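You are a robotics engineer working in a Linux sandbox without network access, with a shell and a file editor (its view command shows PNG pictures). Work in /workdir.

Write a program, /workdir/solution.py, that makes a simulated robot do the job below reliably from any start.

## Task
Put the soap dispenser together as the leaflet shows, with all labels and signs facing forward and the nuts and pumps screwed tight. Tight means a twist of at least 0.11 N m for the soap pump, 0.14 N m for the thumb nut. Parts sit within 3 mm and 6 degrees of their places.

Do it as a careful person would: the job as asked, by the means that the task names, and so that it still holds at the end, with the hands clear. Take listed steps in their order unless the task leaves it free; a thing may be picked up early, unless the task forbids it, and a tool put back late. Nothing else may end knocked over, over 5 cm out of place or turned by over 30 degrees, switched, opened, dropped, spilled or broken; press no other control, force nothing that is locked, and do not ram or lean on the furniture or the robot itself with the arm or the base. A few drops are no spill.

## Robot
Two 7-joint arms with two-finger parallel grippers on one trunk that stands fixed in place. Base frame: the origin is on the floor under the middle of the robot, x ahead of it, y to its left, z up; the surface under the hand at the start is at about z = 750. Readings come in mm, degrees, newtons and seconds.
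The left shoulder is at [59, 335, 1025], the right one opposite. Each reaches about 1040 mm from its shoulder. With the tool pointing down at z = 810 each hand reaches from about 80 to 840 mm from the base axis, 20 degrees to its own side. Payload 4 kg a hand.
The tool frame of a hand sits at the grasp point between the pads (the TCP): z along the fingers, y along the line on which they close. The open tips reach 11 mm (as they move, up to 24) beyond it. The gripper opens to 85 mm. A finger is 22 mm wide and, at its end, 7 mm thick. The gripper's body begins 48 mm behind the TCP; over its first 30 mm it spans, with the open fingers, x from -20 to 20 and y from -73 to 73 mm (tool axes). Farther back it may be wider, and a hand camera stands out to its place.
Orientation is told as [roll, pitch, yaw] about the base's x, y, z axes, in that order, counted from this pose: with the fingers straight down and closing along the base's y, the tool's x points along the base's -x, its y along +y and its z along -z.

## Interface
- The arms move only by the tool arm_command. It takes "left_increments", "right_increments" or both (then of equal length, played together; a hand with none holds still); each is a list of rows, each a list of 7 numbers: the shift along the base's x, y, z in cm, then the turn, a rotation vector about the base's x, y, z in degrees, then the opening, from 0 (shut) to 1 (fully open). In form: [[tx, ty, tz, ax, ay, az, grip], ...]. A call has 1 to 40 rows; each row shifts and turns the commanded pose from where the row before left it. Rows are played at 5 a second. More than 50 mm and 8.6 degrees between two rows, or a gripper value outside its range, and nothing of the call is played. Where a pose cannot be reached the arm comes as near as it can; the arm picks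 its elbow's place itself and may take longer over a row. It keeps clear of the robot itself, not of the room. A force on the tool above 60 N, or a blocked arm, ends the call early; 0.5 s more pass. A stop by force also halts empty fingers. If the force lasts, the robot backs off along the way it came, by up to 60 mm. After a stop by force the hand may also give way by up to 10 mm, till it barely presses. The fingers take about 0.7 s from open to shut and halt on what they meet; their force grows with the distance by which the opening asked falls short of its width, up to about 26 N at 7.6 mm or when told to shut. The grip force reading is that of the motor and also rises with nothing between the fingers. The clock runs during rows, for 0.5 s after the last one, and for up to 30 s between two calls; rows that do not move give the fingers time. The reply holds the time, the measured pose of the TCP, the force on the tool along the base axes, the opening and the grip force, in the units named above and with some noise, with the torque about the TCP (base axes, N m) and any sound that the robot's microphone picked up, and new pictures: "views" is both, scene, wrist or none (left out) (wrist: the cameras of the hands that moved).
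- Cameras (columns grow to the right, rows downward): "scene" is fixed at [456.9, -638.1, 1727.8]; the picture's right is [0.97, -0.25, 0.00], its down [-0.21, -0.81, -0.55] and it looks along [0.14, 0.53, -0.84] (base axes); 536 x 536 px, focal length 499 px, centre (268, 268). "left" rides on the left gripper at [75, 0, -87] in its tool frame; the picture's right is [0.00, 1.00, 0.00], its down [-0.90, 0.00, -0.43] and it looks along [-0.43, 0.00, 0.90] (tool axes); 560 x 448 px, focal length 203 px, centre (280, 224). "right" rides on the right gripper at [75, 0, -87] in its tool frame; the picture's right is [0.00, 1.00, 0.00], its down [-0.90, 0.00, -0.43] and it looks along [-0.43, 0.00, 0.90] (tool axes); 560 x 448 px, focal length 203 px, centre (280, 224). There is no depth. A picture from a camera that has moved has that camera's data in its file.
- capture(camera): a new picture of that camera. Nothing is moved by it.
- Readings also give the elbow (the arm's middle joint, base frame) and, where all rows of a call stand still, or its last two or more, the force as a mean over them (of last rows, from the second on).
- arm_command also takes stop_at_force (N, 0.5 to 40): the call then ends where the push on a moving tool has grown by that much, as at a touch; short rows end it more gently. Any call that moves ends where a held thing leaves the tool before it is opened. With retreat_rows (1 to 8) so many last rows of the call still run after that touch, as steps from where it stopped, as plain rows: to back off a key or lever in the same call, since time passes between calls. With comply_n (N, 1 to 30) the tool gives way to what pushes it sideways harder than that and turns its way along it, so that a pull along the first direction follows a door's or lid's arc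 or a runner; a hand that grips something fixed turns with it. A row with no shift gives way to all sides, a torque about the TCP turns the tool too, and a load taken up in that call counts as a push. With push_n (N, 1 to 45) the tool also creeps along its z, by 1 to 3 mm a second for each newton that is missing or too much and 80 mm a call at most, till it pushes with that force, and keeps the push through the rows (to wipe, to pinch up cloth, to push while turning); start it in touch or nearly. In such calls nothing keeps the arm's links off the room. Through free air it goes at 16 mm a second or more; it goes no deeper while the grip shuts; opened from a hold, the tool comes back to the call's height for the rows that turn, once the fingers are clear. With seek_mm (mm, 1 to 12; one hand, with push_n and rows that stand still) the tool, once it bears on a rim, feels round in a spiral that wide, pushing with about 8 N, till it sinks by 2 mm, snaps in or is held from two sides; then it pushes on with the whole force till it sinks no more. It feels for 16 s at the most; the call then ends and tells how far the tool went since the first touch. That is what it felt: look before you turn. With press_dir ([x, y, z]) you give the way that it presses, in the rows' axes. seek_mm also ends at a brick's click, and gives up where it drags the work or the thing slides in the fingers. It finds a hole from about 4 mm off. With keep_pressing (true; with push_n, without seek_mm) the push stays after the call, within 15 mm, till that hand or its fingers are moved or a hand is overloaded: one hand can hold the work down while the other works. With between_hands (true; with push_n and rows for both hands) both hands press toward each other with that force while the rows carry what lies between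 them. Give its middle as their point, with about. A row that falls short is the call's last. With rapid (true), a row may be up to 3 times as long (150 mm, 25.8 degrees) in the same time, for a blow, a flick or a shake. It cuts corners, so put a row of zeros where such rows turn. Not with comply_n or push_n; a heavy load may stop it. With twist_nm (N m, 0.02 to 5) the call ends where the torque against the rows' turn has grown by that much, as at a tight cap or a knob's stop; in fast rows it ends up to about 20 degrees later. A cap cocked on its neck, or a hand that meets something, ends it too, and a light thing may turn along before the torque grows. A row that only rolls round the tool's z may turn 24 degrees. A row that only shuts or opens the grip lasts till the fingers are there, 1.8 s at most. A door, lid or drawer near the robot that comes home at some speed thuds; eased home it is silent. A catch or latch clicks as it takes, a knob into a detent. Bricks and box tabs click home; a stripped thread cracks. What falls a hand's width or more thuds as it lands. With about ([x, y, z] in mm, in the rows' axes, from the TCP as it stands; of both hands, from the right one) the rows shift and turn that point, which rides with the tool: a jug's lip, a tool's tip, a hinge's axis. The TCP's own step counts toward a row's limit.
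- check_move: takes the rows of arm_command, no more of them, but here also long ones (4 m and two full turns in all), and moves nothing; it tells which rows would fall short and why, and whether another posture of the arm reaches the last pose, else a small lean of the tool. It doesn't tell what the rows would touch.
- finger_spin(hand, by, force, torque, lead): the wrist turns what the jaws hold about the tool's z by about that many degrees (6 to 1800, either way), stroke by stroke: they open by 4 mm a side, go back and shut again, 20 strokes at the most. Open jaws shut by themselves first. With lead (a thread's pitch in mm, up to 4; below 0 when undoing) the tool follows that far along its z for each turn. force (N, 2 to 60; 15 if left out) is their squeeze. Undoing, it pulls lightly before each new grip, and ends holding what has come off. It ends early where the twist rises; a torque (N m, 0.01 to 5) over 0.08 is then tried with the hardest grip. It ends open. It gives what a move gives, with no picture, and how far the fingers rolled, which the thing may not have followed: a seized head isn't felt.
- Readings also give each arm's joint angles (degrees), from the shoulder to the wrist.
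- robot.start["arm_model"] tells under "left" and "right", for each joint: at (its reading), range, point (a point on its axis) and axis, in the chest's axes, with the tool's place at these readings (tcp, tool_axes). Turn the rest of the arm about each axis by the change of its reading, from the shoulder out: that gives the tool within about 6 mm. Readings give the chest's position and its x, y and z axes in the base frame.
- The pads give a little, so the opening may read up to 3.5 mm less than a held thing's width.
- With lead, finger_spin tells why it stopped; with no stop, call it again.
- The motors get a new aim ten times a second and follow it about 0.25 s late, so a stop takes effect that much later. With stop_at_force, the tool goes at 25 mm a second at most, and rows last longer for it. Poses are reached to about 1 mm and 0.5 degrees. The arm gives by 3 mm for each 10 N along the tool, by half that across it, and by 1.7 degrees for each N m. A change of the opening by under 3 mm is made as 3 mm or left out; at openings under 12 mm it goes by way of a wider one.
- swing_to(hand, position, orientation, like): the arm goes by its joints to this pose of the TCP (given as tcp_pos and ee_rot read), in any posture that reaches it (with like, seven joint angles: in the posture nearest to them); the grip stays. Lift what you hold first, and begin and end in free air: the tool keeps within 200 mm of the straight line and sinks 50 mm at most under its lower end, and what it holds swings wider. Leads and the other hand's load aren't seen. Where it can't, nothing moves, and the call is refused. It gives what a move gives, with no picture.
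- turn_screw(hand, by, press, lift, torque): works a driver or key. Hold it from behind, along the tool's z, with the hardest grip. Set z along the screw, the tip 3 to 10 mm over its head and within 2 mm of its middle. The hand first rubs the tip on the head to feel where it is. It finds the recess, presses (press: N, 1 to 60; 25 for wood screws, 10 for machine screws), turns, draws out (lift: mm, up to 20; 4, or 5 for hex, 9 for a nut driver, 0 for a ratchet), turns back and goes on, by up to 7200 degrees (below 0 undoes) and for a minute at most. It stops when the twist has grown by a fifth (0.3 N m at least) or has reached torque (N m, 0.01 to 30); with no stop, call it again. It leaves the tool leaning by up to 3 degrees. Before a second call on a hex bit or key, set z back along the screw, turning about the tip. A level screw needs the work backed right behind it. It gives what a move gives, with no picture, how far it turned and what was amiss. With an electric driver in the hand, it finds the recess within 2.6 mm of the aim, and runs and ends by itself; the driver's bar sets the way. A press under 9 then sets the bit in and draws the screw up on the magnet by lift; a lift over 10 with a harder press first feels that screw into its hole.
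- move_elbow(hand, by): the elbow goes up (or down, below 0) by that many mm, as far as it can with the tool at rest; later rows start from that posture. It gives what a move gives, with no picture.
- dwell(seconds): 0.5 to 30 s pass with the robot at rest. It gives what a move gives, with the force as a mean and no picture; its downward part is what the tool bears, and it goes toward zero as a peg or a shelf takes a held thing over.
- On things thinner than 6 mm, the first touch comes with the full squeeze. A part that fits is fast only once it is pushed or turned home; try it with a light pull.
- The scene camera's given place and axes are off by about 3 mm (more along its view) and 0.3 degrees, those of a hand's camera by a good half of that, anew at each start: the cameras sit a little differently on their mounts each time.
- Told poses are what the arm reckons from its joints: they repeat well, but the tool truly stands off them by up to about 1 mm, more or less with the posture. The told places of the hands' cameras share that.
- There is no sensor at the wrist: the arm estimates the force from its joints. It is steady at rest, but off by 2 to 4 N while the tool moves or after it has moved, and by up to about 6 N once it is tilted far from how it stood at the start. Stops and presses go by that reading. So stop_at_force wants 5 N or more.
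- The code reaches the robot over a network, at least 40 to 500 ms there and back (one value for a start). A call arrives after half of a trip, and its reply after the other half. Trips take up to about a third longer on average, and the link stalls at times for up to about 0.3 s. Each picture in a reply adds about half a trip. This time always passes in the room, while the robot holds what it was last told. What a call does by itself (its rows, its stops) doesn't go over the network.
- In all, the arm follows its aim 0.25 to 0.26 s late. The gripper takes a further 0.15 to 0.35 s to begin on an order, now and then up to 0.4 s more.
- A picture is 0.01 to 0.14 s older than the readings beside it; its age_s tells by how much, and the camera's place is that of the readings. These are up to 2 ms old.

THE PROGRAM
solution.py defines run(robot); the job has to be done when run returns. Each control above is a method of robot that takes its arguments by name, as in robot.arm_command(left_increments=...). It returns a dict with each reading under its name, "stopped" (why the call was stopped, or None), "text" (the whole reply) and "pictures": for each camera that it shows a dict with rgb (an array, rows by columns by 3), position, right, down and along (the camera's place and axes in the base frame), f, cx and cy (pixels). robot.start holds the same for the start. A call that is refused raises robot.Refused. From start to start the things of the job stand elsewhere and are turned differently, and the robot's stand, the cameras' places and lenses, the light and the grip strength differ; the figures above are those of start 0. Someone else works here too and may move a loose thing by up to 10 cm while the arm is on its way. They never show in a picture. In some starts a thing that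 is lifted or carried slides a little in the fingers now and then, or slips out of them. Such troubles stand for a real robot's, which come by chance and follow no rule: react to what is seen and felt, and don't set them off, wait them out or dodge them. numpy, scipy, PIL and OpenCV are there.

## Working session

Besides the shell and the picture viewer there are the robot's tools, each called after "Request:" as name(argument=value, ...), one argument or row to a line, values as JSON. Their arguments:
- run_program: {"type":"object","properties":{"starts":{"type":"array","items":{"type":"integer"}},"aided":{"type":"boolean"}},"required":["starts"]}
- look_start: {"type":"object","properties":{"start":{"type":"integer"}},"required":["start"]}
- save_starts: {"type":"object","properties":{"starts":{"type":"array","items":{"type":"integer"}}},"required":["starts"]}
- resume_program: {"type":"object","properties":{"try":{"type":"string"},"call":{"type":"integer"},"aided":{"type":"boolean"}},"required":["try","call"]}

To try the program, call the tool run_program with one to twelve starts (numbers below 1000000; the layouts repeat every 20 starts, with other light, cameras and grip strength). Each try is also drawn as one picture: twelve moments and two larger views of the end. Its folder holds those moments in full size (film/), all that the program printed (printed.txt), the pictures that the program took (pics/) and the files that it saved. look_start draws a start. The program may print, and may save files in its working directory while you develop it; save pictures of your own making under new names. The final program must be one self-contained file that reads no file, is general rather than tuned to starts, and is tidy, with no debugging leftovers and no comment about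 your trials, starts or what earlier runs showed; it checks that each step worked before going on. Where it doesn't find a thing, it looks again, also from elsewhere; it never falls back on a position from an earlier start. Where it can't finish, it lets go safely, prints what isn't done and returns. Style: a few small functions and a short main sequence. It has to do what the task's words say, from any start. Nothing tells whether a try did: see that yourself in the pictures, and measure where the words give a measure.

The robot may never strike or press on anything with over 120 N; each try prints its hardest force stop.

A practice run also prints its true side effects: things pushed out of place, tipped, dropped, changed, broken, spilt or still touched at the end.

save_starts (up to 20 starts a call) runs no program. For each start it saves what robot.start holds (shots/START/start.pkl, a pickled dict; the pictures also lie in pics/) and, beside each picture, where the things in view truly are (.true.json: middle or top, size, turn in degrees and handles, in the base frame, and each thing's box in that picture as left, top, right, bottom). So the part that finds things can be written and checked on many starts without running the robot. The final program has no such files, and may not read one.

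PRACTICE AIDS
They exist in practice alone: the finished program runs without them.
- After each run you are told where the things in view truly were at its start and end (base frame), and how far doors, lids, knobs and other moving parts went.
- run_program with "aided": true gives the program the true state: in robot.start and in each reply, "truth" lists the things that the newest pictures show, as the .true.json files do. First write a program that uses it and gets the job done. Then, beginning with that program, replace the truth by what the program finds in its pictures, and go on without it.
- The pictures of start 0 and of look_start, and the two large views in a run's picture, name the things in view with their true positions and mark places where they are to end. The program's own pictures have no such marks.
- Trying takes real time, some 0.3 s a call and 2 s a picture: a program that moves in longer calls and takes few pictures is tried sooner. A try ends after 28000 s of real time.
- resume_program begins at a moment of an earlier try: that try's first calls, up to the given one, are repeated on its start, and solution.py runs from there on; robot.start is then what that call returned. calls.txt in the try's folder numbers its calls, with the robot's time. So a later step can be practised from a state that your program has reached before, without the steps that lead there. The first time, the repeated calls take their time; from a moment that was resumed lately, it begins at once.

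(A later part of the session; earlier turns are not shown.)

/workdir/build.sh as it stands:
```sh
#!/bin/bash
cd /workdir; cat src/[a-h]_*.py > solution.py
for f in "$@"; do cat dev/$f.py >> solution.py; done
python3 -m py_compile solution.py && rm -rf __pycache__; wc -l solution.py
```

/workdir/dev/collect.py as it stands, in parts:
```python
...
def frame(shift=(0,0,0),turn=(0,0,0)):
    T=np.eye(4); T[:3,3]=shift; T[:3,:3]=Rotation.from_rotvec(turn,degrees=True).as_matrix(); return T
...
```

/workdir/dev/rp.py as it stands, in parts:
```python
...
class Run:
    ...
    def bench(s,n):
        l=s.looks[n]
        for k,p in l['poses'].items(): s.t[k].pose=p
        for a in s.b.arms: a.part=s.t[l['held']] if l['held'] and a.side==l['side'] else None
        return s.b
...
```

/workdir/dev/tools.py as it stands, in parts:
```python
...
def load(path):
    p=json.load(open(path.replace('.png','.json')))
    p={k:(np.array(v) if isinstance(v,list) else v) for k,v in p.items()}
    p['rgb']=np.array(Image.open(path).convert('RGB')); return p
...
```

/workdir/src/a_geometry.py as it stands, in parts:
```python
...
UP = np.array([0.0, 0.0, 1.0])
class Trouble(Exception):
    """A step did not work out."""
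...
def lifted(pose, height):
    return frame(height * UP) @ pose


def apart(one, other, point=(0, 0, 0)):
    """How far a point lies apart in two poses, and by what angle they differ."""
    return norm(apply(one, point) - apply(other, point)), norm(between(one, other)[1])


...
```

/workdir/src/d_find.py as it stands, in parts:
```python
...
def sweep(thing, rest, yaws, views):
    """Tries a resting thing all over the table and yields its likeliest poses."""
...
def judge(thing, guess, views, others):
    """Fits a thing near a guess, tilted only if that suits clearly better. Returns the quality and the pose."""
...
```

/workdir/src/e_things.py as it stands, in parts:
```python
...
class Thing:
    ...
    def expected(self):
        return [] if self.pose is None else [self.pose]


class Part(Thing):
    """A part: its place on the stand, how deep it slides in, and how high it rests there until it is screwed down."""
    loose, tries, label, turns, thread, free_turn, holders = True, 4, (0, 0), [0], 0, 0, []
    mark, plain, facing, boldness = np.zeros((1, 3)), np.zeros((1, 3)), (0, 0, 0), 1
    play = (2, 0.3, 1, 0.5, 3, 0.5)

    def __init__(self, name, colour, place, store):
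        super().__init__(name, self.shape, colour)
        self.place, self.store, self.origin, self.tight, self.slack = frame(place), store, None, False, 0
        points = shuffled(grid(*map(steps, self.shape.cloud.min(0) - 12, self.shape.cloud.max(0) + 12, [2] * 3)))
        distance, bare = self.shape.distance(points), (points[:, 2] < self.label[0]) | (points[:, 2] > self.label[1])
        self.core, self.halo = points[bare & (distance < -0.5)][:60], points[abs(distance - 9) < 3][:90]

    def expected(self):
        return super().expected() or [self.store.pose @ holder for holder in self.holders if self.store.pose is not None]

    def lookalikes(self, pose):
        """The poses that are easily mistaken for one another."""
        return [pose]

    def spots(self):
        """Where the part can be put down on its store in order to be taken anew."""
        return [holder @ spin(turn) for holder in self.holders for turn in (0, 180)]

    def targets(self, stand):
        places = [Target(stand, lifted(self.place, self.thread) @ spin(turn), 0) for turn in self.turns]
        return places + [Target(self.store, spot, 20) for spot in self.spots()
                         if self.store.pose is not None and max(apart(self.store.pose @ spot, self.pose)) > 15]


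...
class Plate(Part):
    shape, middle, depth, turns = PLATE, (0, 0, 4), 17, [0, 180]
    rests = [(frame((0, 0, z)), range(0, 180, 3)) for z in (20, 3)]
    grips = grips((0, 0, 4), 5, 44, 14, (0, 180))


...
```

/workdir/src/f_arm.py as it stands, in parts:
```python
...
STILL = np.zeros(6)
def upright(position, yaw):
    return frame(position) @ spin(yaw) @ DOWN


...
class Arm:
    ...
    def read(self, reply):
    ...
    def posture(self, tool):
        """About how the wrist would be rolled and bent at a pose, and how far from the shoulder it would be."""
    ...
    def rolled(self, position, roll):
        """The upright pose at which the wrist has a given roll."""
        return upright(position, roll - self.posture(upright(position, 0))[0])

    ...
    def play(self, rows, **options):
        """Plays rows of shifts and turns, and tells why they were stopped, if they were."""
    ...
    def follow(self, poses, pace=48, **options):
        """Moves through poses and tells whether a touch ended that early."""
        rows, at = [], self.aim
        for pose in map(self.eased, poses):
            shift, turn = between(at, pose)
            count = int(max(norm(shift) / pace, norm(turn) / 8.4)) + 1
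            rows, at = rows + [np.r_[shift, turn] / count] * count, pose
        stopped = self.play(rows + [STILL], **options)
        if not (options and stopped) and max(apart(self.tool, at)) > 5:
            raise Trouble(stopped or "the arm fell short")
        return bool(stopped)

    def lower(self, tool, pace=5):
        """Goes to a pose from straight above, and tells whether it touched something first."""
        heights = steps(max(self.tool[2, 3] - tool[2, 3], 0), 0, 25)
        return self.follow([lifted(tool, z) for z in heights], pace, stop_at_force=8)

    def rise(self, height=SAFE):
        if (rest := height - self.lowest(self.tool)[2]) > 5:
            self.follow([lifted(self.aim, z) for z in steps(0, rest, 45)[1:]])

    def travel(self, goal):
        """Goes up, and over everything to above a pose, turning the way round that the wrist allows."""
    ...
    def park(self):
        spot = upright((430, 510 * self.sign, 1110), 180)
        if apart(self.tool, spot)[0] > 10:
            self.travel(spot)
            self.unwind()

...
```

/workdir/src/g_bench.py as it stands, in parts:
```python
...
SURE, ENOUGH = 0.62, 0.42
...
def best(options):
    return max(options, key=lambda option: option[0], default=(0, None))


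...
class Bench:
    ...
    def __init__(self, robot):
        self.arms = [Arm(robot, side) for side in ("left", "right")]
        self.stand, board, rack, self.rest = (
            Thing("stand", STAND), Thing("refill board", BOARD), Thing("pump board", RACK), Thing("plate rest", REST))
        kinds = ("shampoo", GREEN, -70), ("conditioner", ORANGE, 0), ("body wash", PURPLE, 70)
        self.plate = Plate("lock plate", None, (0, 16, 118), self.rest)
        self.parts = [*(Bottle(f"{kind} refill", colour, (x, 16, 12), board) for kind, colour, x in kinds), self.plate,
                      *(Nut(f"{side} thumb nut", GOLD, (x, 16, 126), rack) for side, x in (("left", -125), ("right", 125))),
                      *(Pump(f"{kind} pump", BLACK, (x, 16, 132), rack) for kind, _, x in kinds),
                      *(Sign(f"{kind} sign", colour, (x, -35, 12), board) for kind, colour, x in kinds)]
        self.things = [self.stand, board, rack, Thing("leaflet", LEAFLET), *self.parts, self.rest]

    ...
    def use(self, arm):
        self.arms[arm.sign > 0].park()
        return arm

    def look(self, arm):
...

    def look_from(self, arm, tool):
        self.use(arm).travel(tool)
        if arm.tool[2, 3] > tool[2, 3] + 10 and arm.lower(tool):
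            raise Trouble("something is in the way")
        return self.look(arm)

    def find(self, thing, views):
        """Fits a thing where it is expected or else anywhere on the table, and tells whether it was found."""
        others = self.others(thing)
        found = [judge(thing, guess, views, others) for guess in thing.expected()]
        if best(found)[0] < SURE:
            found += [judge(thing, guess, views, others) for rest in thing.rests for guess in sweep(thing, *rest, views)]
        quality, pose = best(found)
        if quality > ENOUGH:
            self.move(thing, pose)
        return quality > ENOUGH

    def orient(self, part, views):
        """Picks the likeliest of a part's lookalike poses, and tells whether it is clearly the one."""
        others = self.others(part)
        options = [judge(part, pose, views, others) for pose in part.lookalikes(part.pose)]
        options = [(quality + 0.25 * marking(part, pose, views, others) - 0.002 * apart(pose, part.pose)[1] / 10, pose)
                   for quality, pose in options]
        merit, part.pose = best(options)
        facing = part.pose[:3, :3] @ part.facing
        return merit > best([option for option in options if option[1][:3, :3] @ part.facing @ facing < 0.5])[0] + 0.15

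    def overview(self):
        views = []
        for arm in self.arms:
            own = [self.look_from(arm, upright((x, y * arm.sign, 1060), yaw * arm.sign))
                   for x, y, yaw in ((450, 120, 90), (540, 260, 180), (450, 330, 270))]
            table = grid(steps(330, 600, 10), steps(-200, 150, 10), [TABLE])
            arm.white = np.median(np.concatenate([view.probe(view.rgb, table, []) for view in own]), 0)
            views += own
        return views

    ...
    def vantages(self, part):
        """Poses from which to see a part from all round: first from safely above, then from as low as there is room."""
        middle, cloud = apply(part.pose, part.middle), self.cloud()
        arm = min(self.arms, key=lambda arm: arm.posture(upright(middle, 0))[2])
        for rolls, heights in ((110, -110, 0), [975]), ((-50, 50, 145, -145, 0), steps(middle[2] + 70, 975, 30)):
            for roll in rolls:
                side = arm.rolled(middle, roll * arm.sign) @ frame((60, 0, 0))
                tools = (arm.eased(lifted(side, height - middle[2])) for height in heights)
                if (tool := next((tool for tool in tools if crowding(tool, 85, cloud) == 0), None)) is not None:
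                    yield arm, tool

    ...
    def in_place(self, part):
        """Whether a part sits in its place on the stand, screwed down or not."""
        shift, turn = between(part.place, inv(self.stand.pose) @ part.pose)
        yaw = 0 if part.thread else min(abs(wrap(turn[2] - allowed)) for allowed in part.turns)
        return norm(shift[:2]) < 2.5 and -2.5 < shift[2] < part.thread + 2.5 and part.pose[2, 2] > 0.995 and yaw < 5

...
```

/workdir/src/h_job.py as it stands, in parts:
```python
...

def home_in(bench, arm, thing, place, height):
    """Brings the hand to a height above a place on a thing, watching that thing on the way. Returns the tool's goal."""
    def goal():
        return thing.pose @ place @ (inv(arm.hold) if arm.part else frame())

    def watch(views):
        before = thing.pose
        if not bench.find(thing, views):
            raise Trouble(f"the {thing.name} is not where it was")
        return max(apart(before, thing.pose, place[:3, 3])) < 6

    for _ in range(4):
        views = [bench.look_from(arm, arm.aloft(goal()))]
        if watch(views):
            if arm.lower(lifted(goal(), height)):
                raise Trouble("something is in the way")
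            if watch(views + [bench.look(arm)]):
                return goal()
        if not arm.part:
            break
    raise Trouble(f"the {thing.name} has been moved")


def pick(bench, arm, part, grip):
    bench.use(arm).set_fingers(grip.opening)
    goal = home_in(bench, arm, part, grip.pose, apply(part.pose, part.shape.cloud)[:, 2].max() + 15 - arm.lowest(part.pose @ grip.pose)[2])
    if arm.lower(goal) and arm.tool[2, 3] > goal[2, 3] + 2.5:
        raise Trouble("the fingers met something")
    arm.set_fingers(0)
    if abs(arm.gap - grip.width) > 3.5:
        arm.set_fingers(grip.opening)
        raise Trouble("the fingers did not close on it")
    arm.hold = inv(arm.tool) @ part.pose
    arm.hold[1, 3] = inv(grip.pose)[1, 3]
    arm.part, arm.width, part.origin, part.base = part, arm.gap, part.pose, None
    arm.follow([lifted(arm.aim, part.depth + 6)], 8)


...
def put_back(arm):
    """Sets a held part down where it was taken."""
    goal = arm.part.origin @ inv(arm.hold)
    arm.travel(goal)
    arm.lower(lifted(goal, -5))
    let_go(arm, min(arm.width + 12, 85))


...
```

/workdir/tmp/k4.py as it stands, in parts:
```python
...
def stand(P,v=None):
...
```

View /workdir/tmp/a.png

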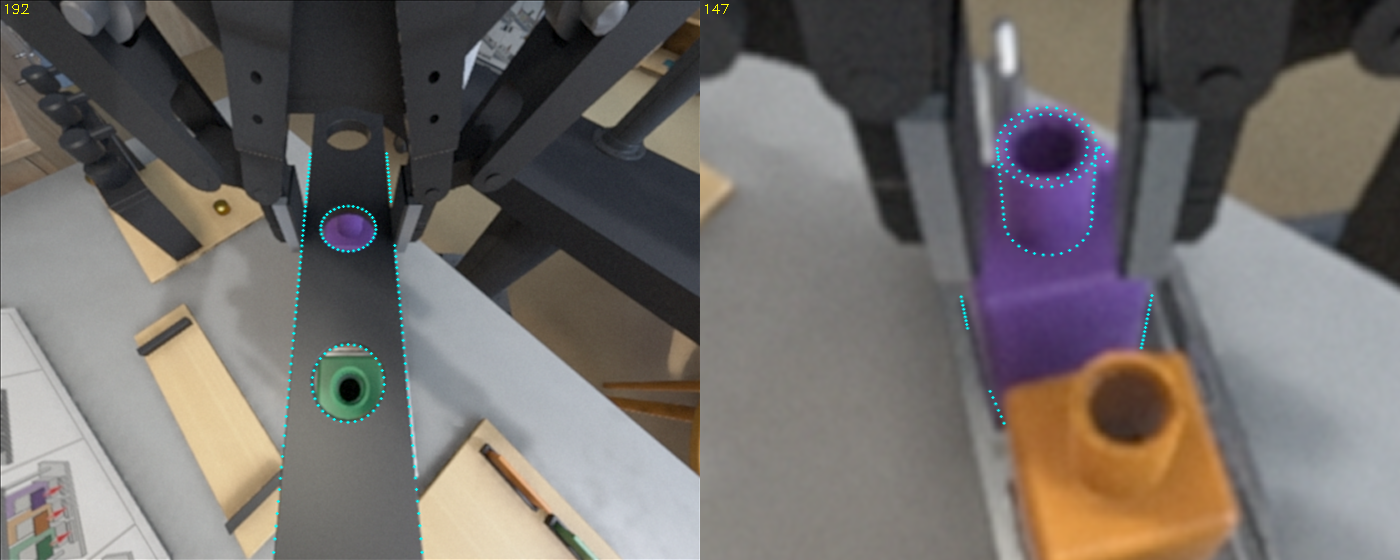

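```bash
cd /workdir && cat > dev/ed.py <<'E'
import glob
def sub(key,*pairs):
    p=glob.glob(f'/workdir/src/{key}_*.py')[0] if len(key)==1 else key; s=open(p).read()
    for a,b in zip(pairs[::2],pairs[1::2]):
        assert s.count(a)==1,(s.count(a),a)
        s=s.replace(a,b)
    open(p,'w').write(s)
def cut(key,a,b,new):
    p=glob.glob(f'/workdir/src/{key}_*.py')[0] if len(key)==1 else key; s=open(p).read()
    assert s.count(a)==1,(s.count(a),a)
    i=s.index(a); j=s.index(b,i+1) if b else len(s)
    open(p,'w').write(s[:i]+new+s[j:])
E
python3 - <<'E'
import sys; sys.path.insert(0,'dev'); sys.dont_write_bytecode=True
from ed import *
sub('e',"PLATE, (0, 0, 4), 17, [0, 180]","PLATE, (0, 0, 4), 29, [0, 180]\n    sidestep = 95","np.zeros((1, 3)), (0, 0, 0), 1","np.zeros((1, 3)), (0, 0, 1), 1",
 "    play = (2, 0.3, 1, 0.5, 3, 0.5)","    play, sidestep = (2, 0.3, 1, 0.5, 3, 0.5), 0")
sub('f','''        stopped = self.play(rows + [STILL], **options)
        if not (options and stopped) and max(apart(self.tool, at)) > 5:
            raise Trouble(stopped or "the arm fell short")
        return bool(stopped)
''','''        blocked = bool(self.play(rows + [STILL], **options)) or max(apart(self.tool, at)) > 5
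        if blocked and not options:
            raise Trouble("the arm fell short")
        return blocked
''')
sub('g','''    def look_from(self, arm, tool):
        self.use(arm).travel(tool)
''','''    def look_from(self, arm, tool, opening=85):
        self.use(arm).rise()
        arm.opening = opening
        arm.travel(tool)
''','''        views = []
        for roll, arm.opening in (120, 85), (0, 50), (-120, 20):
            views.append(self.look_from(arm, arm.rolled(self.stand.pose[:3, 3] + 225 * UP, roll * arm.sign)))
''','''        views = [self.look_from(arm, arm.rolled(self.stand.pose[:3, 3] + 225 * UP, roll * arm.sign), opening)
                 for roll, opening in ((120, 85), (0, 50), (-120, 20))]
''',"< 0.5])[0] + 0.15","< 0.5])[0] + 0.1",
'''        found = [judge(thing, guess, views, others) for guess in thing.expected()]
        if best(found)[0] < SURE:
            found += [judge(thing, guess, views, others) for rest in thing.rests for guess in sweep(thing, *rest, views)]
        quality, pose = best(found)
''','''        quality, pose = best(judge(thing, guess, views, others) for guess in thing.expected())
        if quality < SURE:
            rival = best(judge(thing, guess, views, others) for rest in thing.rests for guess in sweep(thing, *rest, views))
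            quality, pose = rival if rival[0] > quality + 0.06 else (quality, pose)
''',"and yaw < 5","and yaw < 20",
"key=lambda arm: arm.posture(upright(middle, 0))[2])","key=lambda arm: arm.posture(upright(middle, 0))[2] - 80 * (arm is self.active))",
"        self.arms[arm.sign > 0].park()\n","        self.arms[arm.sign > 0].park()\n        self.active = arm\n",
'''side in ("left", "right")]\n        self.stand''','''side in ("left", "right")]\n        self.active = None\n        self.stand''')
cut('h','def home_in','def pick','''def home_in(bench, arm, thing, place, height):
    """Brings the hand to a height above a place on a thing, watching that thing on the way. Returns the tool's goal."""
    hold, sidestep = (lambda: arm.hold, arm.part.sidestep) if arm.part else (frame, 0)
    for _ in range(4 if arm.part else 1):
        views = []
        for side, raised in (sidestep, arm.aloft), (-sidestep, partial(lifted, height=height)):
            before = thing.pose
            views.append(bench.look_from(arm, raised(before @ place @ inv(hold()) @ frame((0, side, 0))), arm.opening))
            if not bench.find(thing, views):
                raise Trouble(f"the {thing.name} is not where it was")
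            if max(apart(before, thing.pose, place[:3, 3])) > 8:
                break
        else:
            return thing.pose @ place @ inv(hold())
    raise Trouble(f"the {thing.name} has been moved")


''')
sub('h',"part.depth + 6)\n        arm.lower(lifted(goal, -5), 3)","part.depth + 8)\n        arm.lower(lifted(goal, -7), 2.5)","arm.lower(lifted(goal, -5))","arm.lower(lifted(goal, -10))")
E
./build.sh debug; cat > dev/sum.sh <<'E'
#!/bin/bash
# compact view of a run's log
for d in "$@"; do echo "## $d"; grep -hE "TROUBLE|REFUSED|PLAN|IN_PLACE .* True|let go|SURVEY|screwed|Error|done .* False|END|    > " /workdir/runs/$d*/debug.txt | grep -v "changed by as much\|fingers rolled" | cut -c1-200; done
E
chmod +x dev/sum.sh
```

```text
1127 solution.py
```

Request:
run_program(
  starts=[0],
  aided=true,
)

```text
start 0: the program ran to its end; ended at 2336 s after 799 calls; force stops 0; side effects: none; picture: runs/019_start0/film.png
truly, at the start (base frame, mm): dispenser stand middle [540.0, -50.0, 817.0], turned -131.0 degrees; shampoo refill middle [605.0, 151.0, 825.0], turned -177.0 degrees; shampoo sign middle [530.0, 220.0, 772.0], turned -90.0 degrees; conditioner refill middle [645.0, 298.0, 825.0], turned -95.0 degrees; conditioner sign middle [530.0, 148.0, 772.0], turned -90.0 degrees; body wash refill middle [665.0, 220.0, 825.0], turned -87.0 degrees; body wash sign middle [530.0, 292.0, 772.0], turned -90.0 degrees; lock plate middle [720.0, -95.0, 774.0], turned -90.0 degrees; soap pump middle [640.0, -319.0, 842.0], turned -90.0 degrees; soap pump middle [640.0, -389.0, 842.0], turned -90.0 degrees; soap pump middle [639.0, -459.0, 842.0], turned -90.0 degrees; thumb nut middle [700.0, -515.0, 761.0], turned 26.0 degrees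; thumb nut middle [575.0, -324.0, 765.0], turned 157.0 degrees; refill board middle [605.0, 220.0, 758.0], turned -90.0 degrees; pump board middle [608.0, -389.0, 809.0], turned -90.0 degrees
truly, at the end (base frame, mm): dispenser stand middle [540.0, -50.0, 817.0], turned -131.0 degrees; shampoo refill middle [597.0, -7.0, 829.0], turned -131.0 degrees; shampoo sign middle [530.0, 220.0, 772.0], turned -90.0 degrees; conditioner refill middle [552.0, -59.0, 829.0], turned -131.0 degrees; conditioner sign middle [530.0, 148.0, 772.0], turned -90.0 degrees; body wash refill middle [506.0, -112.0, 829.0], turned -131.0 degrees; body wash sign middle [530.0, 292.0, 772.0], turned -90.0 degrees; lock plate middle [550.0, -60.0, 872.0], turned -131.0 degrees; soap pump middle [640.0, -319.0, 842.0], turned -90.0 degrees; soap pump middle [640.0, -389.0, 842.0], turned -90.0 degrees; soap pump middle [639.0, -459.0, 842.0], turned -90.0 degrees; thumb nut middle [700.0, -515.0, 761.0], turned 26.0 degrees; thumb nut middle [633.0, 35.0, 883.0], turned -162.0 degrees; pump board middle [608.0, -389.0, 809.0], turned -90.0 degrees
left thumb nut: there is no room to take it
left thumb nut: there is no room to take it
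left thumb nut: it is not to be seen
left thumb nut: it is not to be seen
left thumb nut: it is not to be seen
left thumb nut: it is not to be seen
left thumb nut: it is not to be seen
left thumb nut: it is not to be seen
```

```bash
cd /workdir; dev/sum.sh 019
```

```text
## 019
[0 0s] SURVEY
[34 120s] PLAN shampoo refill left grip [ -0.    0.  133.2  -0.   -0.  -60. ] to stand -70.0,16.0,12.0 y0.0 t0.0 rolls -32 26 0.6s
[50 156s]  let go l 597.1,-6.3,894.7 lean -1,0 yaw 169 roll 23/25 -69.6,16.7,12.3 y-0.0 t0.4
[70 204s] IN_PLACE shampoo refill True [0.8 0.6 0.4] [ 0.4 -0.2 -0.2]
[77 222s] PLAN conditioner refill left grip [  0.    0.  133.2  -0.    0.  -90. ] to stand 0.0,16.0,12.0 y0.0 t0.0 rolls 4 2 0.6s
[93 258s]  let go l 552.1,-60.0,894.6 lean 1,-0 yaw 139 roll 6/2 -0.4,16.5,12.6 y-0.0 t0.1
[105 287s] IN_PLACE conditioner refill True [-0.8 -0.2  0.5] [-0.   0.1 -0.1]
[115 316s] PLAN body wash refill left grip [   0.     0.   133.2   -0.     0.  -105. ] to stand 70.0,16.0,12.0 y0.0 t0.0 rolls 4 -7 0.6s
[132 353s]  let go l 505.4,-112.2,893.8 lean 0,-0 yaw 125 roll -0/-5 69.8,15.8,12.9 y0.1 t0.1
[141 374s] IN_PLACE body wash refill True [-0.3 -0.   0.4] [-0.1  0.1  0.5]
[145 390s] PLAN lock plate right grip [  0.   -0.   21.1   0.    0.  180. ] to stand 0.0,16.0,118.0 y180.0 t0.0 rolls 68 14 0.1s
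[162 434s]  let go r 550.3,-60.4,889.2 lean -0,0 yaw -131 roll 28/14 1.0,15.2,119.2 y179.8 t0.2
[171 455s] IN_PLACE lock plate True [ 0.7 -0.9 -0.3] [ -0.2   0.1 179.8]
[175 472s] PLAN left thumb nut right grip [ -8.2   8.2  28.1 -21.2 -21.2 -45. ] to stand -125.0,16.0,134.5 y180.0 t0.0 rolls 50 115 5.1s
[191 510s]  let go r 623.4,34.0,910.5 lean 2,-28 yaw 4 roll 101/119 -125.5,16.4,132.0 y179.9 t0.4
[198 530s] IN_PLACE left thumb nut True [0.1 0.  6.5] [ -0.    0.1 130.9]
[259 682s]    > arm_command l stopped in row 6 (left hand): the torque grew by the amount asked; the commanded pose is now the mea [633.1, 35.1, 903.7] F [-2.0, -1.6, 0.9] [0.08, 0.09, -0.09] gap 21.5
[265 692s]    > arm_command l stopped in row 5 (left hand): the torque grew by the amount asked; the commanded pose is now the mea [633.5, 35.4, 903.1] F [-1.7, 1.0, 0.8] [-0.05, -0.22, -0.14] gap 21.
[277 718s]    > arm_command l stopped in row 2 (left hand): the torque grew by the amount asked; the commanded pose is now the mea [632.9, 35.7, 903.1] F [-0.5, 0.7, 0.1] [-0.08, -0.1, -0.09] gap 21.5
[283 726s]    > arm_command l stopped in row 2 (left hand): the torque grew by the amount asked; the commanded pose is now the mea [632.9, 34.9, 903.6] F [-2.8, 2.1, -0.2] [-0.07, -0.21, -0.08] gap 21
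[289 733s]    > arm_command l stopped in row 2 (left hand): the torque grew by the amount asked; the commanded pose is now the mea [632.8, 35.7, 903.9] F [-3.4, 1.5, 1.8] [0.05, 0.18, -0.15] gap 21.5
[295 740s]    > arm_command l stopped in row 2 (left hand): the torque grew by the amount asked; the commanded pose is now the mea [633.2, 35.0, 903.7] F [-1.9, 0.5, 0.6] [0.05, 0.01, -0.04] gap 21.5
[323 884s]  let go l 633.1,34.9,903.2 lean -0,-0 yaw 95 roll -54/-54 None
[325 887s]  screwed False 1.5999999999999233
[330 901s] TROUBLE there is no room to take it @ plan<install<run<run<<module><_run_code
[334 917s] TROUBLE there is no room to take it @ plan<install<run<run<<module><_run_code
[340 938s] SURVEY
[412 1152s] TROUBLE it is not to be seen @ locate<install<run<run<<module><_run_code<_run_module_as_main
[416 1167s] SURVEY
[489 1388s] TROUBLE it is not to be seen @ locate<install<run<run<<module><_run_code<_run_module_as_main
[493 1403s] SURVEY
[566 1623s] TROUBLE it is not to be seen @ locate<install<run<run<<module><_run_code<_run_module_as_main
[570 1638s] SURVEY
[643 1861s] TROUBLE it is not to be seen @ locate<install<run<run<<module><_run_code<_run_module_as_main
[647 1876s] SURVEY
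[720 2096s] TROUBLE it is not to be seen @ locate<install<run<run<<module><_run_code<_run_module_as_main
[724 2111s] SURVEY
[797 2329s] TROUBLE it is not to be seen @ locate<install<run<run<<module><_run_code<_run_module_as_main
[799 2336s] END cpu 188
```

```bash
cd /workdir; awk -F'[][ ]' '$2>=171 && $2<=345' runs/019_start0/debug.txt | cut -c1-230 | grep -v "find pump board" | head -90
```

```text
[171 455s]  look r 500.7,-26.2,975.6 lean -0,-0 yaw -34 roll 83/105
[171 455s]   find stand 2 v True q 0.60/0.60 n3 539.7,-49.4,749.9 y-130.7 t0.1 ERR [-0.3  0.6  0.4] y0 T0 1.9s
[171 455s]   find lock plate 2 v True q 0.75/0.75 n1 550.6,-59.7,867.6 y49.1 t0.1 ERR [ 0.6  0.3 -0.4] y-180 T0 0.1s
[171 455s] IN_PLACE lock plate True [ 0.7 -0.9 -0.3] [ -0.2   0.1 179.8]
[171 455s] ===== done lock plate True
[171 455s] ===== left thumb nut
[173 465s]  look r 565.8,-382.9,976.5 lean -0,-0 yaw 81 roll -95/-100
[175 472s]  look r 542.6,-271.0,974.6 lean -0,-0 yaw -59 roll 86/107
[175 472s]   find left thumb nut 2 v True q 0.89/0.89 n1 575.6,-324.0,758.1 y0.6 t0.0 ERR [ 0.6 -0.   0.1] y-156 T0 0.1s
[175 472s]   orient left thumb nut True 89/0 89/0 79/-8 63/-2 62/-3 60/2 57/-2 51/0 63/-2 66/-3 67/-1 62/0 76/0 56/0 56/0 575.6,-324.0,758.0 y-0.3 t0.0 ERR [ 0.6 -0.  -0. ] y-157 T0
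[175 472s] IN_PLACE left thumb nut False [ 309.8  190.2 -118.1] [ -0.    0.1 130.4]
[175 472s] PLAN left thumb nut right grip [ -8.2   8.2  28.1 -21.2 -21.2 -45. ] to stand -125.0,16.0,134.5 y180.0 t0.0 rolls 50 115 5.1s
[178 482s]  look r 568.0,-316.0,975.9 lean -21,-21 yaw -45 roll 77/88
[178 482s]   find left thumb nut 1 v True q 0.88/0.88 n1 575.4,-324.3,757.9 y-0.2 t0.0 ERR [ 0.4 -0.3 -0.1] y-157 T0 0.0s
[181 492s]  look r 568.5,-315.7,811.5 lean -21,-21 yaw -45 roll 51/57
[181 492s]   find left thumb nut 2 v True q 0.90/0.90 n1 575.4,-324.2,758.0 y-0.1 t0.0 ERR [ 0.4 -0.2  0. ] y-157 T0 0.1s
[184 497s]  picked left thumb nut r 568.5,-316.2,793.5 lean -21,-21 yaw -45 roll 48/53 gap 22.0
[187 502s]  look r 622.9,34.4,979.1 lean 2,-30 yaw 4 roll 106/123 hold change [-0.4  0.1  0. ] [-0.1 -1.3  0. ] ERR [ 1.3  0.3 -0.4] y-157 T0
[187 502s]   find stand 1 v True q 0.62/0.62 n1 540.0,-49.4,749.8 y-130.9 t0.1 ERR [-0.1  0.7  0.3] y0 T0 0.1s
[190 507s]  look r 624.1,33.7,922.1 lean 2,-28 yaw 4 roll 102/119 hold change [-0.1 -0.1 -0.1] [ 0.  -0.9 -0. ] ERR [ 0.9 -0.5  0.5] y-157 T1
[190 507s]   find stand 2 v True q 0.63/0.63 n1 539.9,-49.6,749.8 y-130.8 t0.1 ERR [-0.1  0.4  0.3] y0 T0 0.1s
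[191 510s]  let go r 623.4,34.0,910.5 lean 2,-28 yaw 4 roll 101/119 -125.5,16.4,132.0 y179.9 t0.4
[196 522s]  look r 650.1,-22.6,974.7 lean 1,-1 yaw 105 roll -107/-105
[198 530s]  look r 586.9,70.8,974.4 lean -0,-0 yaw -35 roll 97/106
[198 530s]   find stand 2 v True q 0.59/0.59 n3 540.0,-49.6,750.1 y-130.8 t0.1 ERR [-0.1  0.5  0.6] y0 T0 1.8s
[198 530s]   find left thumb nut 2 v True q 0.75/0.75 n1 633.6,34.7,882.5 y49.2 t0.4 ERR [ 0.6 -0.4  0.5] y-157 T0 0.1s
[198 530s]   orient left thumb nut True 76/0 78/0 68/-9 41/-4 51/-6 54/-7 47/-6 48/0 43/5 47/-7 49/-7 52/-5 55/1 53/0 43/0 633.6,34.7,882.6 y0.1 t0.0 ERR [ 0.6 -0.3  0.6] y154 T0
[198 530s] IN_PLACE left thumb nut True [0.1 0.  6.5] [ -0.    0.1 130.9]
[198 530s] SCREW left thumb nut 2300
[199 537s]  unwind r 428.5,-511.0,1110.1 lean 0,-0 yaw 180 roll 20/20 [-45.7, 15.0, -25.9, 78.9, 6.2, 87.5, 20.1]
[200 540s]      -> r 428.3,-510.6,1110.0 lean 0,-0 yaw 180 roll 30/20 [-14.4, 13.1, 16.3, 80.1, -4.2, 87.3, 30.4]
[203 545s]  look l 634.2,35.2,971.7 lean 0,0 yaw 150 roll -2/1
[203 545s]   find stand 1 v True q 0.81/0.81 n1 539.4,-48.8,750.0 y-130.8 t0.1 ERR [-0.7  1.3  0.5] y0 T0 0.1s
[206 550s]  look l 633.6,35.7,933.6 lean 0,0 yaw 150 roll -3/1
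[206 550s]   find stand 2 v True q 0.82/0.82 n1 539.4,-48.8,750.0 y-130.8 t0.1 ERR [-0.7  1.3  0.5] y0 T0 0.1s
[259 682s]    > arm_command l stopped in row 6 (left hand): the torque grew by the amount asked; the commanded pose is now the mea [633.1, 35.1, 903.7] F [-2.0, -1.6, 0.9] [0.08, 0.09, -0.09] gap 21.5
[265 692s]    > arm_command l stopped in row 5 (left hand): the torque grew by the amount asked; the commanded pose is now the mea [633.5, 35.4, 903.1] F [-1.7, 1.0, 0.8] [-0.05, -0.22, -0.14] gap 21.5
[277 718s]    > arm_command l stopped in row 2 (left hand): the torque grew by the amount asked; the commanded pose is now the mea [632.9, 35.7, 903.1] F [-0.5, 0.7, 0.1] [-0.08, -0.1, -0.09] gap 21.5
[283 726s]    > arm_command l stopped in row 2 (left hand): the torque grew by the amount asked; the commanded pose is now the mea [632.9, 34.9, 903.6] F [-2.8, 2.1, -0.2] [-0.07, -0.21, -0.08] gap 21.5
[289 733s]    > arm_command l stopped in row 2 (left hand): the torque grew by the amount asked; the commanded pose is now the mea [632.8, 35.7, 903.9] F [-3.4, 1.5, 1.8] [0.05, 0.18, -0.15] gap 21.5
[295 740s]    > arm_command l stopped in row 2 (left hand): the torque grew by the amount asked; the commanded pose is now the mea [633.2, 35.0, 903.7] F [-1.9, 0.5, 0.6] [0.05, 0.01, -0.04] gap 21.5
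[309 766s]    > finger_spin l  fingers rolled: 36.0 [632.8, 34.9, 903.2] F [-0.9, -0.9, 1.0] [0.19, 0.01, -0.04] gap 32.8
[310 779s]    > finger_spin l  fingers rolled: 36.0 [632.1, 34.7, 903.3] F [-0.5, -0.7, 0.2] [0.19, 0.07, 0.02] gap 33.2
[311 787s]    > finger_spin l  fingers rolled: 36.0 [632.5, 35.2, 903.3] F [-2.1, 0.3, 0.3] [-0.19, -0.1, -0.02] gap 33.5
[312 793s]    > finger_spin l  fingers rolled: 36.0 [632.5, 34.8, 902.1] F [-1.5, 0.5, 0.5] [-0.02, -0.06, 0.06] gap 33.5
[313 801s]    > finger_spin l  fingers rolled: 36.0 [633.1, 35.1, 903.3] F [-1.1, 1.4, -0.1] [-0.12, -0.06, 0.04] gap 32.8
[314 808s]    > finger_spin l  fingers rolled: 36.0 [632.9, 34.5, 903.4] F [-1.5, 1.4, -0.1] [-0.17, -0.17, 0.0] gap 32.8
[315 822s]    > finger_spin l  fingers rolled: 36.0 [633.4, 34.3, 903.4] F [-1.4, 0.5, 0.9] [-0.05, -0.1, 0.04] gap 33.2
[319 842s]    > finger_spin l  fingers rolled: 36.0 [633.2, 35.9, 903.0] F [-1.8, 0.5, 0.8] [-0.1, -0.17, -0.03] gap 33.2
[320 850s]    > finger_spin l  fingers rolled: 36.0 [633.6, 35.4, 902.9] F [-0.5, 1.8, 0.7] [-0.22, -0.02, -0.03] gap 33.5
[321 864s]    > finger_spin l  fingers rolled: 36.0 [633.7, 36.1, 902.9] F [0.2, 0.8, 0.1] [-0.1, 0.04, 0.07] gap 33.5
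[322 877s]    > finger_spin l  fingers rolled: 36.0 [633.7, 35.0, 903.0] F [-1.8, 1.5, 0.1] [-0.11, -0.21, -0.06] gap 32.5
[323 884s]    > finger_spin l  fingers rolled: 36.0 [633.1, 34.9, 903.2] F [-0.4, -0.6, 1.2] [0.0, -0.04, 0.06] gap 32.8
[323 884s]  let go l 633.1,34.9,903.2 lean -0,-0 yaw 95 roll -54/-54 None
[325 887s]  screwed False 1.5999999999999233
[328 894s]  look l 646.1,93.9,974.5 lean -0,0 yaw -101 roll 94/104
[330 901s]  look l 588.5,-2.1,974.2 lean 0,-0 yaw 39 roll -100/-105
[330 901s]   find stand 2 v True q 0.76/0.76 n1 539.4,-49.2,749.7 y-130.9 t0.1 ERR [-0.6  0.9  0.2] y0 T0 0.1s
[330 901s]   find left thumb nut 2 v True q 0.50/0.50 n7 629.3,31.6,883.2 y1.7 t0.0 ERR [-3.7 -3.4  7.2] y164 T0 0.3s
[330 901s]   orient left thumb nut True 50/0 49/0 55/6 41/2 37/5 39/0 49/2 44/-7 39/4 39/-3 45/0 53/0 45/0 42/-5 40/-7 629.5,32.1,895.6 y1.4 t174.1 ERR [-3.8 -3.5  5.7] y163 T0
[330 901s] IN_PLACE left thumb nut False [ 4.6 -1.  20. ] [ 70.7 160.4   5.4]
[330 901s] TROUBLE there is no room to take it @ plan<install<run<run<<module><_run_code
[332 910s]  look l 641.5,90.4,974.1 lean 0,-0 yaw -102 roll 93/104
[334 917s]  look l 582.1,-4.6,972.9 lean 0,-0 yaw 38 roll -100/-105
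[334 917s]   find stand 2 v True q 0.77/0.77 n1 539.2,-49.5,749.4 y-130.9 t0.1 ERR [-0.8  0.5 -0.1] y0 T0 0.1s
[334 917s]   find left thumb nut 2 v True q 0.53/0.53 n7 629.2,31.9,895.4 y2.8 t174.1 ERR [-4.2 -3.7  5.4] y165 T0 0.3s
[334 917s]   orient left thumb nut True 54/6 47/0 50/6 42/5 37/5 37/0 46/-6 47/-7 43/4 41/-1 47/0 54/0 38/0 58/-1 43/-7 629.2,31.7,895.5 y4.5 t174.1 ERR [-4.1 -3.9  5.5] y167 T0
[334 917s] IN_PLACE left thumb nut False [ 4.7 -1.1 20.1] [ 66.3 162.3   5.6]
[334 917s] TROUBLE there is no room to take it @ plan<install<run<run<<module><_run_code
[336 925s]  look l 641.5,90.5,976.1 lean 0,-0 yaw -102 roll 94/104
[338 933s]  look l 582.5,-4.1,977.2 lean -0,0 yaw 38 roll -100/-105
[338 933s]   find stand 2 v True q 0.77/0.77 n1 539.2,-49.3,749.2 y-130.9 t0.1 ERR [-0.9  0.7 -0.3] y0 T0 0.1s
[338 933s]   find left thumb nut 2 v True q 0.49/0.49 n7 629.3,31.9,895.5 y5.4 t174.1 ERR [-4.  -3.8  5.5] y167 T0 0.3s
[338 933s]   orient left thumb nut False 50/1 48/0 48/0 44/7 36/5 38/0 47/-1 45/2 43/-7 41/-2 46/0 44/0 40/0 38/-4 41/-7 628.6,37.1,888.8 y5.7 t86.0 ERR [-3.7 -4.8  6.3] y168 T0
[340 938s]  look l 679.6,0.1,974.5 lean -4,-7 yaw 148 roll -3/-1
[340 938s]   find stand 3 v True q 0.77/0.77 n1 539.4,-49.1,749.2 y-130.9 t0.1 ERR [-0.7  0.9 -0.3] y0 T0 0.2s
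[340 938s]   find left thumb nut 3 v False q 0.39/0.39 n7 628.7,37.4,888.8 y5.8 t86.0 ERR [-3.6 -4.5  6.3] y168 T0 0.5s
[340 938s] SURVEY
[342 942s]  look l 450.7,120.3,1059.3 lean -0,-0 yaw 90 roll -55/-55
[344 946s]  look l 539.8,259.7,1060.1 lean -0,-0 yaw -180 roll 8/14
```

```bash
cd /workdir && sed -n '/^def run/,$p' runs/009_start0/solution.py | head -40; cut -c1-200 runs/009_start0/printed.txt | head -60; python3 - <<'E'
import pickle
d=pickle.load(open('runs/019_start0/looks.pkl','rb'))
for n,name,side,r in d['calls']:
    if 206<=n<=312 and (r['left_grip_force']>5 or name!='arm_command'): print(n,r['time'],r['left_tcp_pos'],r['left_joint angles'][6],r['left_ft_force'],r['left_ft_torque'],r['left_finger_gap'],r['left_grip_force'],(r['stopped'] or '')[:20])
E
```

```text
def run(robot):
    b=B(robot); h='right'; b.g[h]=.38
    for k in range(3):
        t=time.time()
        b.call(h,'finger_spin',by=1800,lead=1.0,torque=.2); print(time.time()-t)
        b.truth(['nut'])
        if 'tight' in b.r['text'] or b.r['stopped']: break
    b.call(h,'finger_spin',by=90,lead=1.0,torque=.2)
    b.truth(['nut'])
    b.go(h,st(125,16,260),Y(-90),views='wrist',tag='done')
    # pump 1
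    P=[648.2,-319.5,870+tip(32)]
    b.go(h,[620,-319.5,1000],Y(0),g=.7); at(b,h,P,Y(0)); b.grip(h,0,views='wrist')
    b.go(h,P+Z(135),Y(0),views='wrist',tag='held')
    b.go(h,st(70,16,290),Y(-41),views='wrist',tag='over')
    at(b,h,st(70,16,145+98+8+26),Y(-41)); b.cap('right')
    down(b,h,125,f=6,step=5)
    b.cap('right'); b.truth(['soap pump','stand'])
    b.save()
finger_spin t 304.8 right [469.4, -154.6, 904.9] [0.3, -0.9, -11.3] F [-0.5, 2.3, 0.4] T [-0.34, -0.12, -0.12] gap 32.5 0.0 q7 -175.6 
    > fingers rolled: 900.0
    > strokes: 6
96.73800849914551
   truth thumb nut [700.0, -515.0, 761.0] 26.0 86
   truth thumb nut [469.0, -154.0, 883.0] -119.0 0
finger_spin t 325.3 right [469.0, -154.4, 904.7] [-0.5, 0.7, 159.1] F [-1.8, 0.8, 0.3] T [-0.27, -0.25, -0.21] gap 32.8 0.1 q7 -33.1 the twist at the wrist rose to the torque asked for
    > fingers rolled: 2.0
    > strokes: 2
27.974382400512695
   truth thumb nut [700.0, -515.0, 761.0] 26.0 86
   truth thumb nut [469.0, -154.0, 883.0] -123.0 0
finger_spin t 342.0 right [469.9, -153.8, 904.5] [-0.5, -0.5, 68.5] F [-0.6, 1.1, 0.8] T [-0.25, -0.07, -0.12] gap 32.8 0.1 q7 -116.5 
    > fingers rolled: 90.0
    > strokes: 3
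   truth thumb nut [700.0, -515.0, 761.0] 26.0 86
   truth thumb nut [469.0, -154.0, 883.0] -124.0 0
done t 346.1 right [469.4, -154.2, 973.8] [-0.1, -0.6, -35.6] F [-1.1, 1.9, 1.5] T [-0.37, -0.08, -0.15] gap 32.8 0.1 q7 -175.4 
    > right hand out of reach, approached as far as the arm can: row 16 (row 16: joint 6, 7 at its end (1 is at the shoulder); short by 4.0 mm and 6.0 degrees)
 t 348.2 right [620.1, -321.3, 1000.6] [0.2, 0.2, -0.1] F [-1.7, 1.3, 1.6] T [-0.27, -0.2, -0.16] gap 59.5 0.1 q7 -144.4 
 t 349.6 right [648.0, -319.3, 893.1] [0.0, -0.2, -0.2] F [-1.0, 2.5, 1.4] T [-0.47, -0.02, -0.19] gap 59.5 0.1 q7 -142.7 
 t 350.6 right [648.3, -318.5, 894.1] [0.0, -0.2, -0.1] F [0.0, 2.9, 1.1] T [-0.54, 0.11, -0.21] gap 59.5 0.1 q7 -142.8 
grip t 352.2 right [648.5, -318.7, 893.8] [0.1, 0.1, -0.1] F [-1.0, 2.2, 1.3] T [-0.34, -0.03, -0.22] gap 32.0 25.9 q7 -143.0 
held t 353.8 right [647.3, -319.8, 1028.8] [-0.1, 0.0, 0.4] F [-0.9, 1.4, 0.2] T [-0.26, -0.02, -0.2] gap 32.0 25.5 q7 -150.6 
over t 355.7 right [556.7, -187.3, 1034.9] [-0.1, -0.3, -26.1] F [-1.2, 0.9, 0.6] T [-0.23, -0.12, -0.12] gap 32.0 26.0 q7 -175.3 
    > right hand out of reach, approached as far as the arm can: row 5 (row 5: joint 6, 7 at its end (1 is at the shoulder); short by 18.0 mm and 3.0 degrees)
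 t 356.5 right [554.7, -187.0, 1035.0] [0.3, -0.3, -26.4] F [0.3, 0.3, 0.4] T [-0.11, 0.12, -0.11] gap 32.0 25.7 q7 -175.2 
    > right hand out of reach, approached as far as the arm can: row 1 (row 1: joint 6, 7 at its end (1 is at the shoulder); short by 28.0 mm and 5.0 degrees)
 t 357.3 right [552.9, -185.1, 1033.9] [0.1, -0.3, -26.4] F [0.0, 0.2, 1.4] T [-0.15, 0.01, -0.14] gap 32.0 25.6 q7 -175.2 
    > right hand out of reach, approached as far as the arm can: row 1 (row 1: joint 6, 7 at its end (1 is at the shoulder); short by 27.0 mm and 5.0 degrees)
down t 363.1 right [552.7, -184.8, 908.5] [0.3, -0.3, -26.8] F [-0.8, 0.7, 1.5] T [-0.21, -0.1, -0.25] gap 32.0 25.5 q7 -171.9 
   truth dispenser stand [540.0, -50.0, 817.0] -131.0 0
   truth soap pump [545.0, -181.0, 857.0] -117.0 1
   truth soap pump [640.0, -389.0, 842.0] -90.0 0
   truth soap pump [639.0, -459.0, 842.0] -90.0 0
210 557.8 [633.0, 35.4, 903.4] -128.1 [-4.4, 0.0, 0.7] [-0.15, -0.12, -0.04] 22.0 25.8 
211 563.0 [632.6, 34.5, 902.4] 114.4 [-4.3, -1.6, 1.4] [0.17, 0.0, -0.03] 22.0 25.9 
216 573.0 [633.1, 35.7, 903.2] -103.5 [-2.3, -0.1, 1.2] [0.1, -0.01, -0.07] 22.0 25.7 
217 577.8 [632.6, 34.5, 902.4] 114.4 [-5.4, 0.6, 1.3] [-0.19, -0.07, -0.07] 21.5 26.0 
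222 587.9 [633.0, 35.5, 902.6] -103.3 [-3.6, -0.2, 1.6] [0.05, 0.01, 0.01] 21.5 26.1 
223 592.6 [632.6, 34.4, 901.6] 113.2 [-5.3, -2.6, 1.1] [0.12, -0.06, -0.03] 21.5 25.8 
228 602.6 [633.0, 36.4, 904.0] -107.0 [0.0, 2.7, 1.7] [0.02, 0.11, -0.06] 21.5 26.1 
229 607.5 [631.7, 34.4, 903.1] 115.1 [-3.4, -0.3, 3.7] [-0.1, 0.1, -0.06] 21.5 25.7 
234 617.6 [632.9, 35.5, 903.1] -105.0 [0.7, 1.3, 0.2] [-0.07, 0.0, 0.05] 21.5 26.2 
235 622.4 [632.5, 34.8, 902.4] 115.2 [-1.4, -2.3, 0.2] [-0.02, -0.03, -0.02] 21.5 25.6 
240 632.0 [632.8, 35.3, 902.9] -105.1 [-1.2, 0.2, -0.4] [0.08, -0.08, -0.03] 22.0 25.4 
241 636.9 [632.7, 34.8, 902.1] 115.1 [-2.2, -2.5, 2.4] [0.05, -0.06, -0.03] 22.0 25.8 
246 646.5 [632.9, 35.5, 902.3] -104.4 [-0.6, 0.4, 0.8] [-0.09, -0.07, -0.1] 21.5 25.9 
247 652.5 [632.3, 34.8, 901.7] 112.8 [-1.1, -1.1, 1.0] [-0.14, -0.02, 0.07] 21.5 26.0 
252 662.1 [632.7, 35.7, 904.0] -103.4 [-1.1, -0.2, -0.4] [0.02, 0.01, -0.15] 21.5 25.5 
253 669.2 [632.4, 35.0, 903.1] 111.4 [-4.2, -1.3, -0.3] [0.04, 0.0, -0.03] 21.5 26.0 
258 679.2 [633.1, 35.2, 903.8] -106.1 [-3.1, 1.8, 0.8] [-0.25, -0.38, -0.03] 21.5 25.5 
259 682.0 [633.1, 35.1, 903.7] -26.7 [-2.0, -1.6, 0.9] [0.08, 0.09, -0.09] 21.5 25.6 stopped in row 6 (le
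264 689.3 [633.0, 35.4, 903.5] -123.2 [-0.2, 1.5, -1.1] [-0.33, 0.06, 0.05] 22.0 25.8 
265 691.7 [633.5, 35.4, 903.1] -65.1 [-1.7, 1.0, 0.8] [-0.05, -0.22, -0.14] 21.5 26.2 stopped in row 5 (le
270 698.4 [633.0, 34.9, 903.4] -124.5 [-3.0, 1.4, 1.4] [-0.16, -0.34, 0.14] 21.5 25.6 
271 707.6 [632.9, 34.8, 902.7] 112.6 [-0.7, -1.0, 0.6] [-0.06, 0.06, 0.0] 22.0 25.6 
276 717.4 [632.7, 35.2, 903.6] -105.4 [-2.5, 0.1, 0.7] [0.02, 0.02, -0.11] 21.5 25.9 
277 718.5 [632.9, 35.7, 903.1] -91.7 [-0.5, 0.7, 0.1] [-0.08, -0.1, -0.09] 21.5 25.6 stopped in row 2 (le
282 725.2 [632.7, 35.1, 904.1] -136.5 [-3.1, -0.3, 0.3] [0.11, -0.26, -0.02] 21.5 26.1 
283 726.1 [632.9, 34.9, 903.6] -130.0 [-2.8, 2.1, -0.2] [-0.07, -0.21, -0.08] 21.5 25.7 stopped in row 2 (le
288 732.4 [633.2, 34.6, 904.2] -139.9 [-2.8, -0.3, 1.5] [-0.01, -0.26, 0.05] 21.5 25.6 
289 733.4 [632.8, 35.7, 903.9] -130.0 [-3.4, 1.5, 1.8] [0.05, 0.18, -0.15] 21.5 25.8 stopped in row 2 (le
294 739.4 [633.4, 34.8, 903.9] -139.5 [-1.8, -0.2, 2.0] [-0.09, -0.08, 0.0] 21.5 25.3 
295 740.5 [633.2, 35.0, 903.7] -130.3 [-1.9, 0.5, 0.6] [0.05, 0.01, -0.04] 21.5 25.8 stopped in row 2 (le
300 746.5 [633.1, 34.8, 903.6] -139.7 [-0.5, -0.4, 1.1] [0.07, 0.1, 0.05] 21.5 26.3 
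301 749.2 [633.2, 35.5, 902.8] -87.3 [-2.7, 1.9, -0.4] [-0.24, -0.27, -0.07] 21.5 25.9 
306 755.6 [632.8, 35.4, 903.2] -129.6 [-0.9, -1.2, 0.2] [0.23, -0.02, 0.1] 22.0 25.6 
307 757.6 [632.9, 35.6, 903.0] -109.8 [-2.0, -0.1, 0.4] [0.03, -0.22, -0.01] 21.5 26.1 
309 766.1 [632.8, 34.9, 903.2] -77.7 [-0.9, -0.9, 1.0] [0.19, 0.01, -0.04] 32.8 0.0 
310 779.4 [632.1, 34.7, 903.3] -45.4 [-0.5, -0.7, 0.2] [0.19, 0.07, 0.02] 33.2 0.0 
311 786.7 [632.5, 35.2, 903.3] -12.2 [-2.1, 0.3, 0.3] [-0.19, -0.1, -0.02] 33.5 0.1 
312 793.4 [632.5, 34.8, 902.1] 20.7 [-1.5, 0.5, 0.5] [-0.02, -0.06, 0.06] 33.5 0.1 
```

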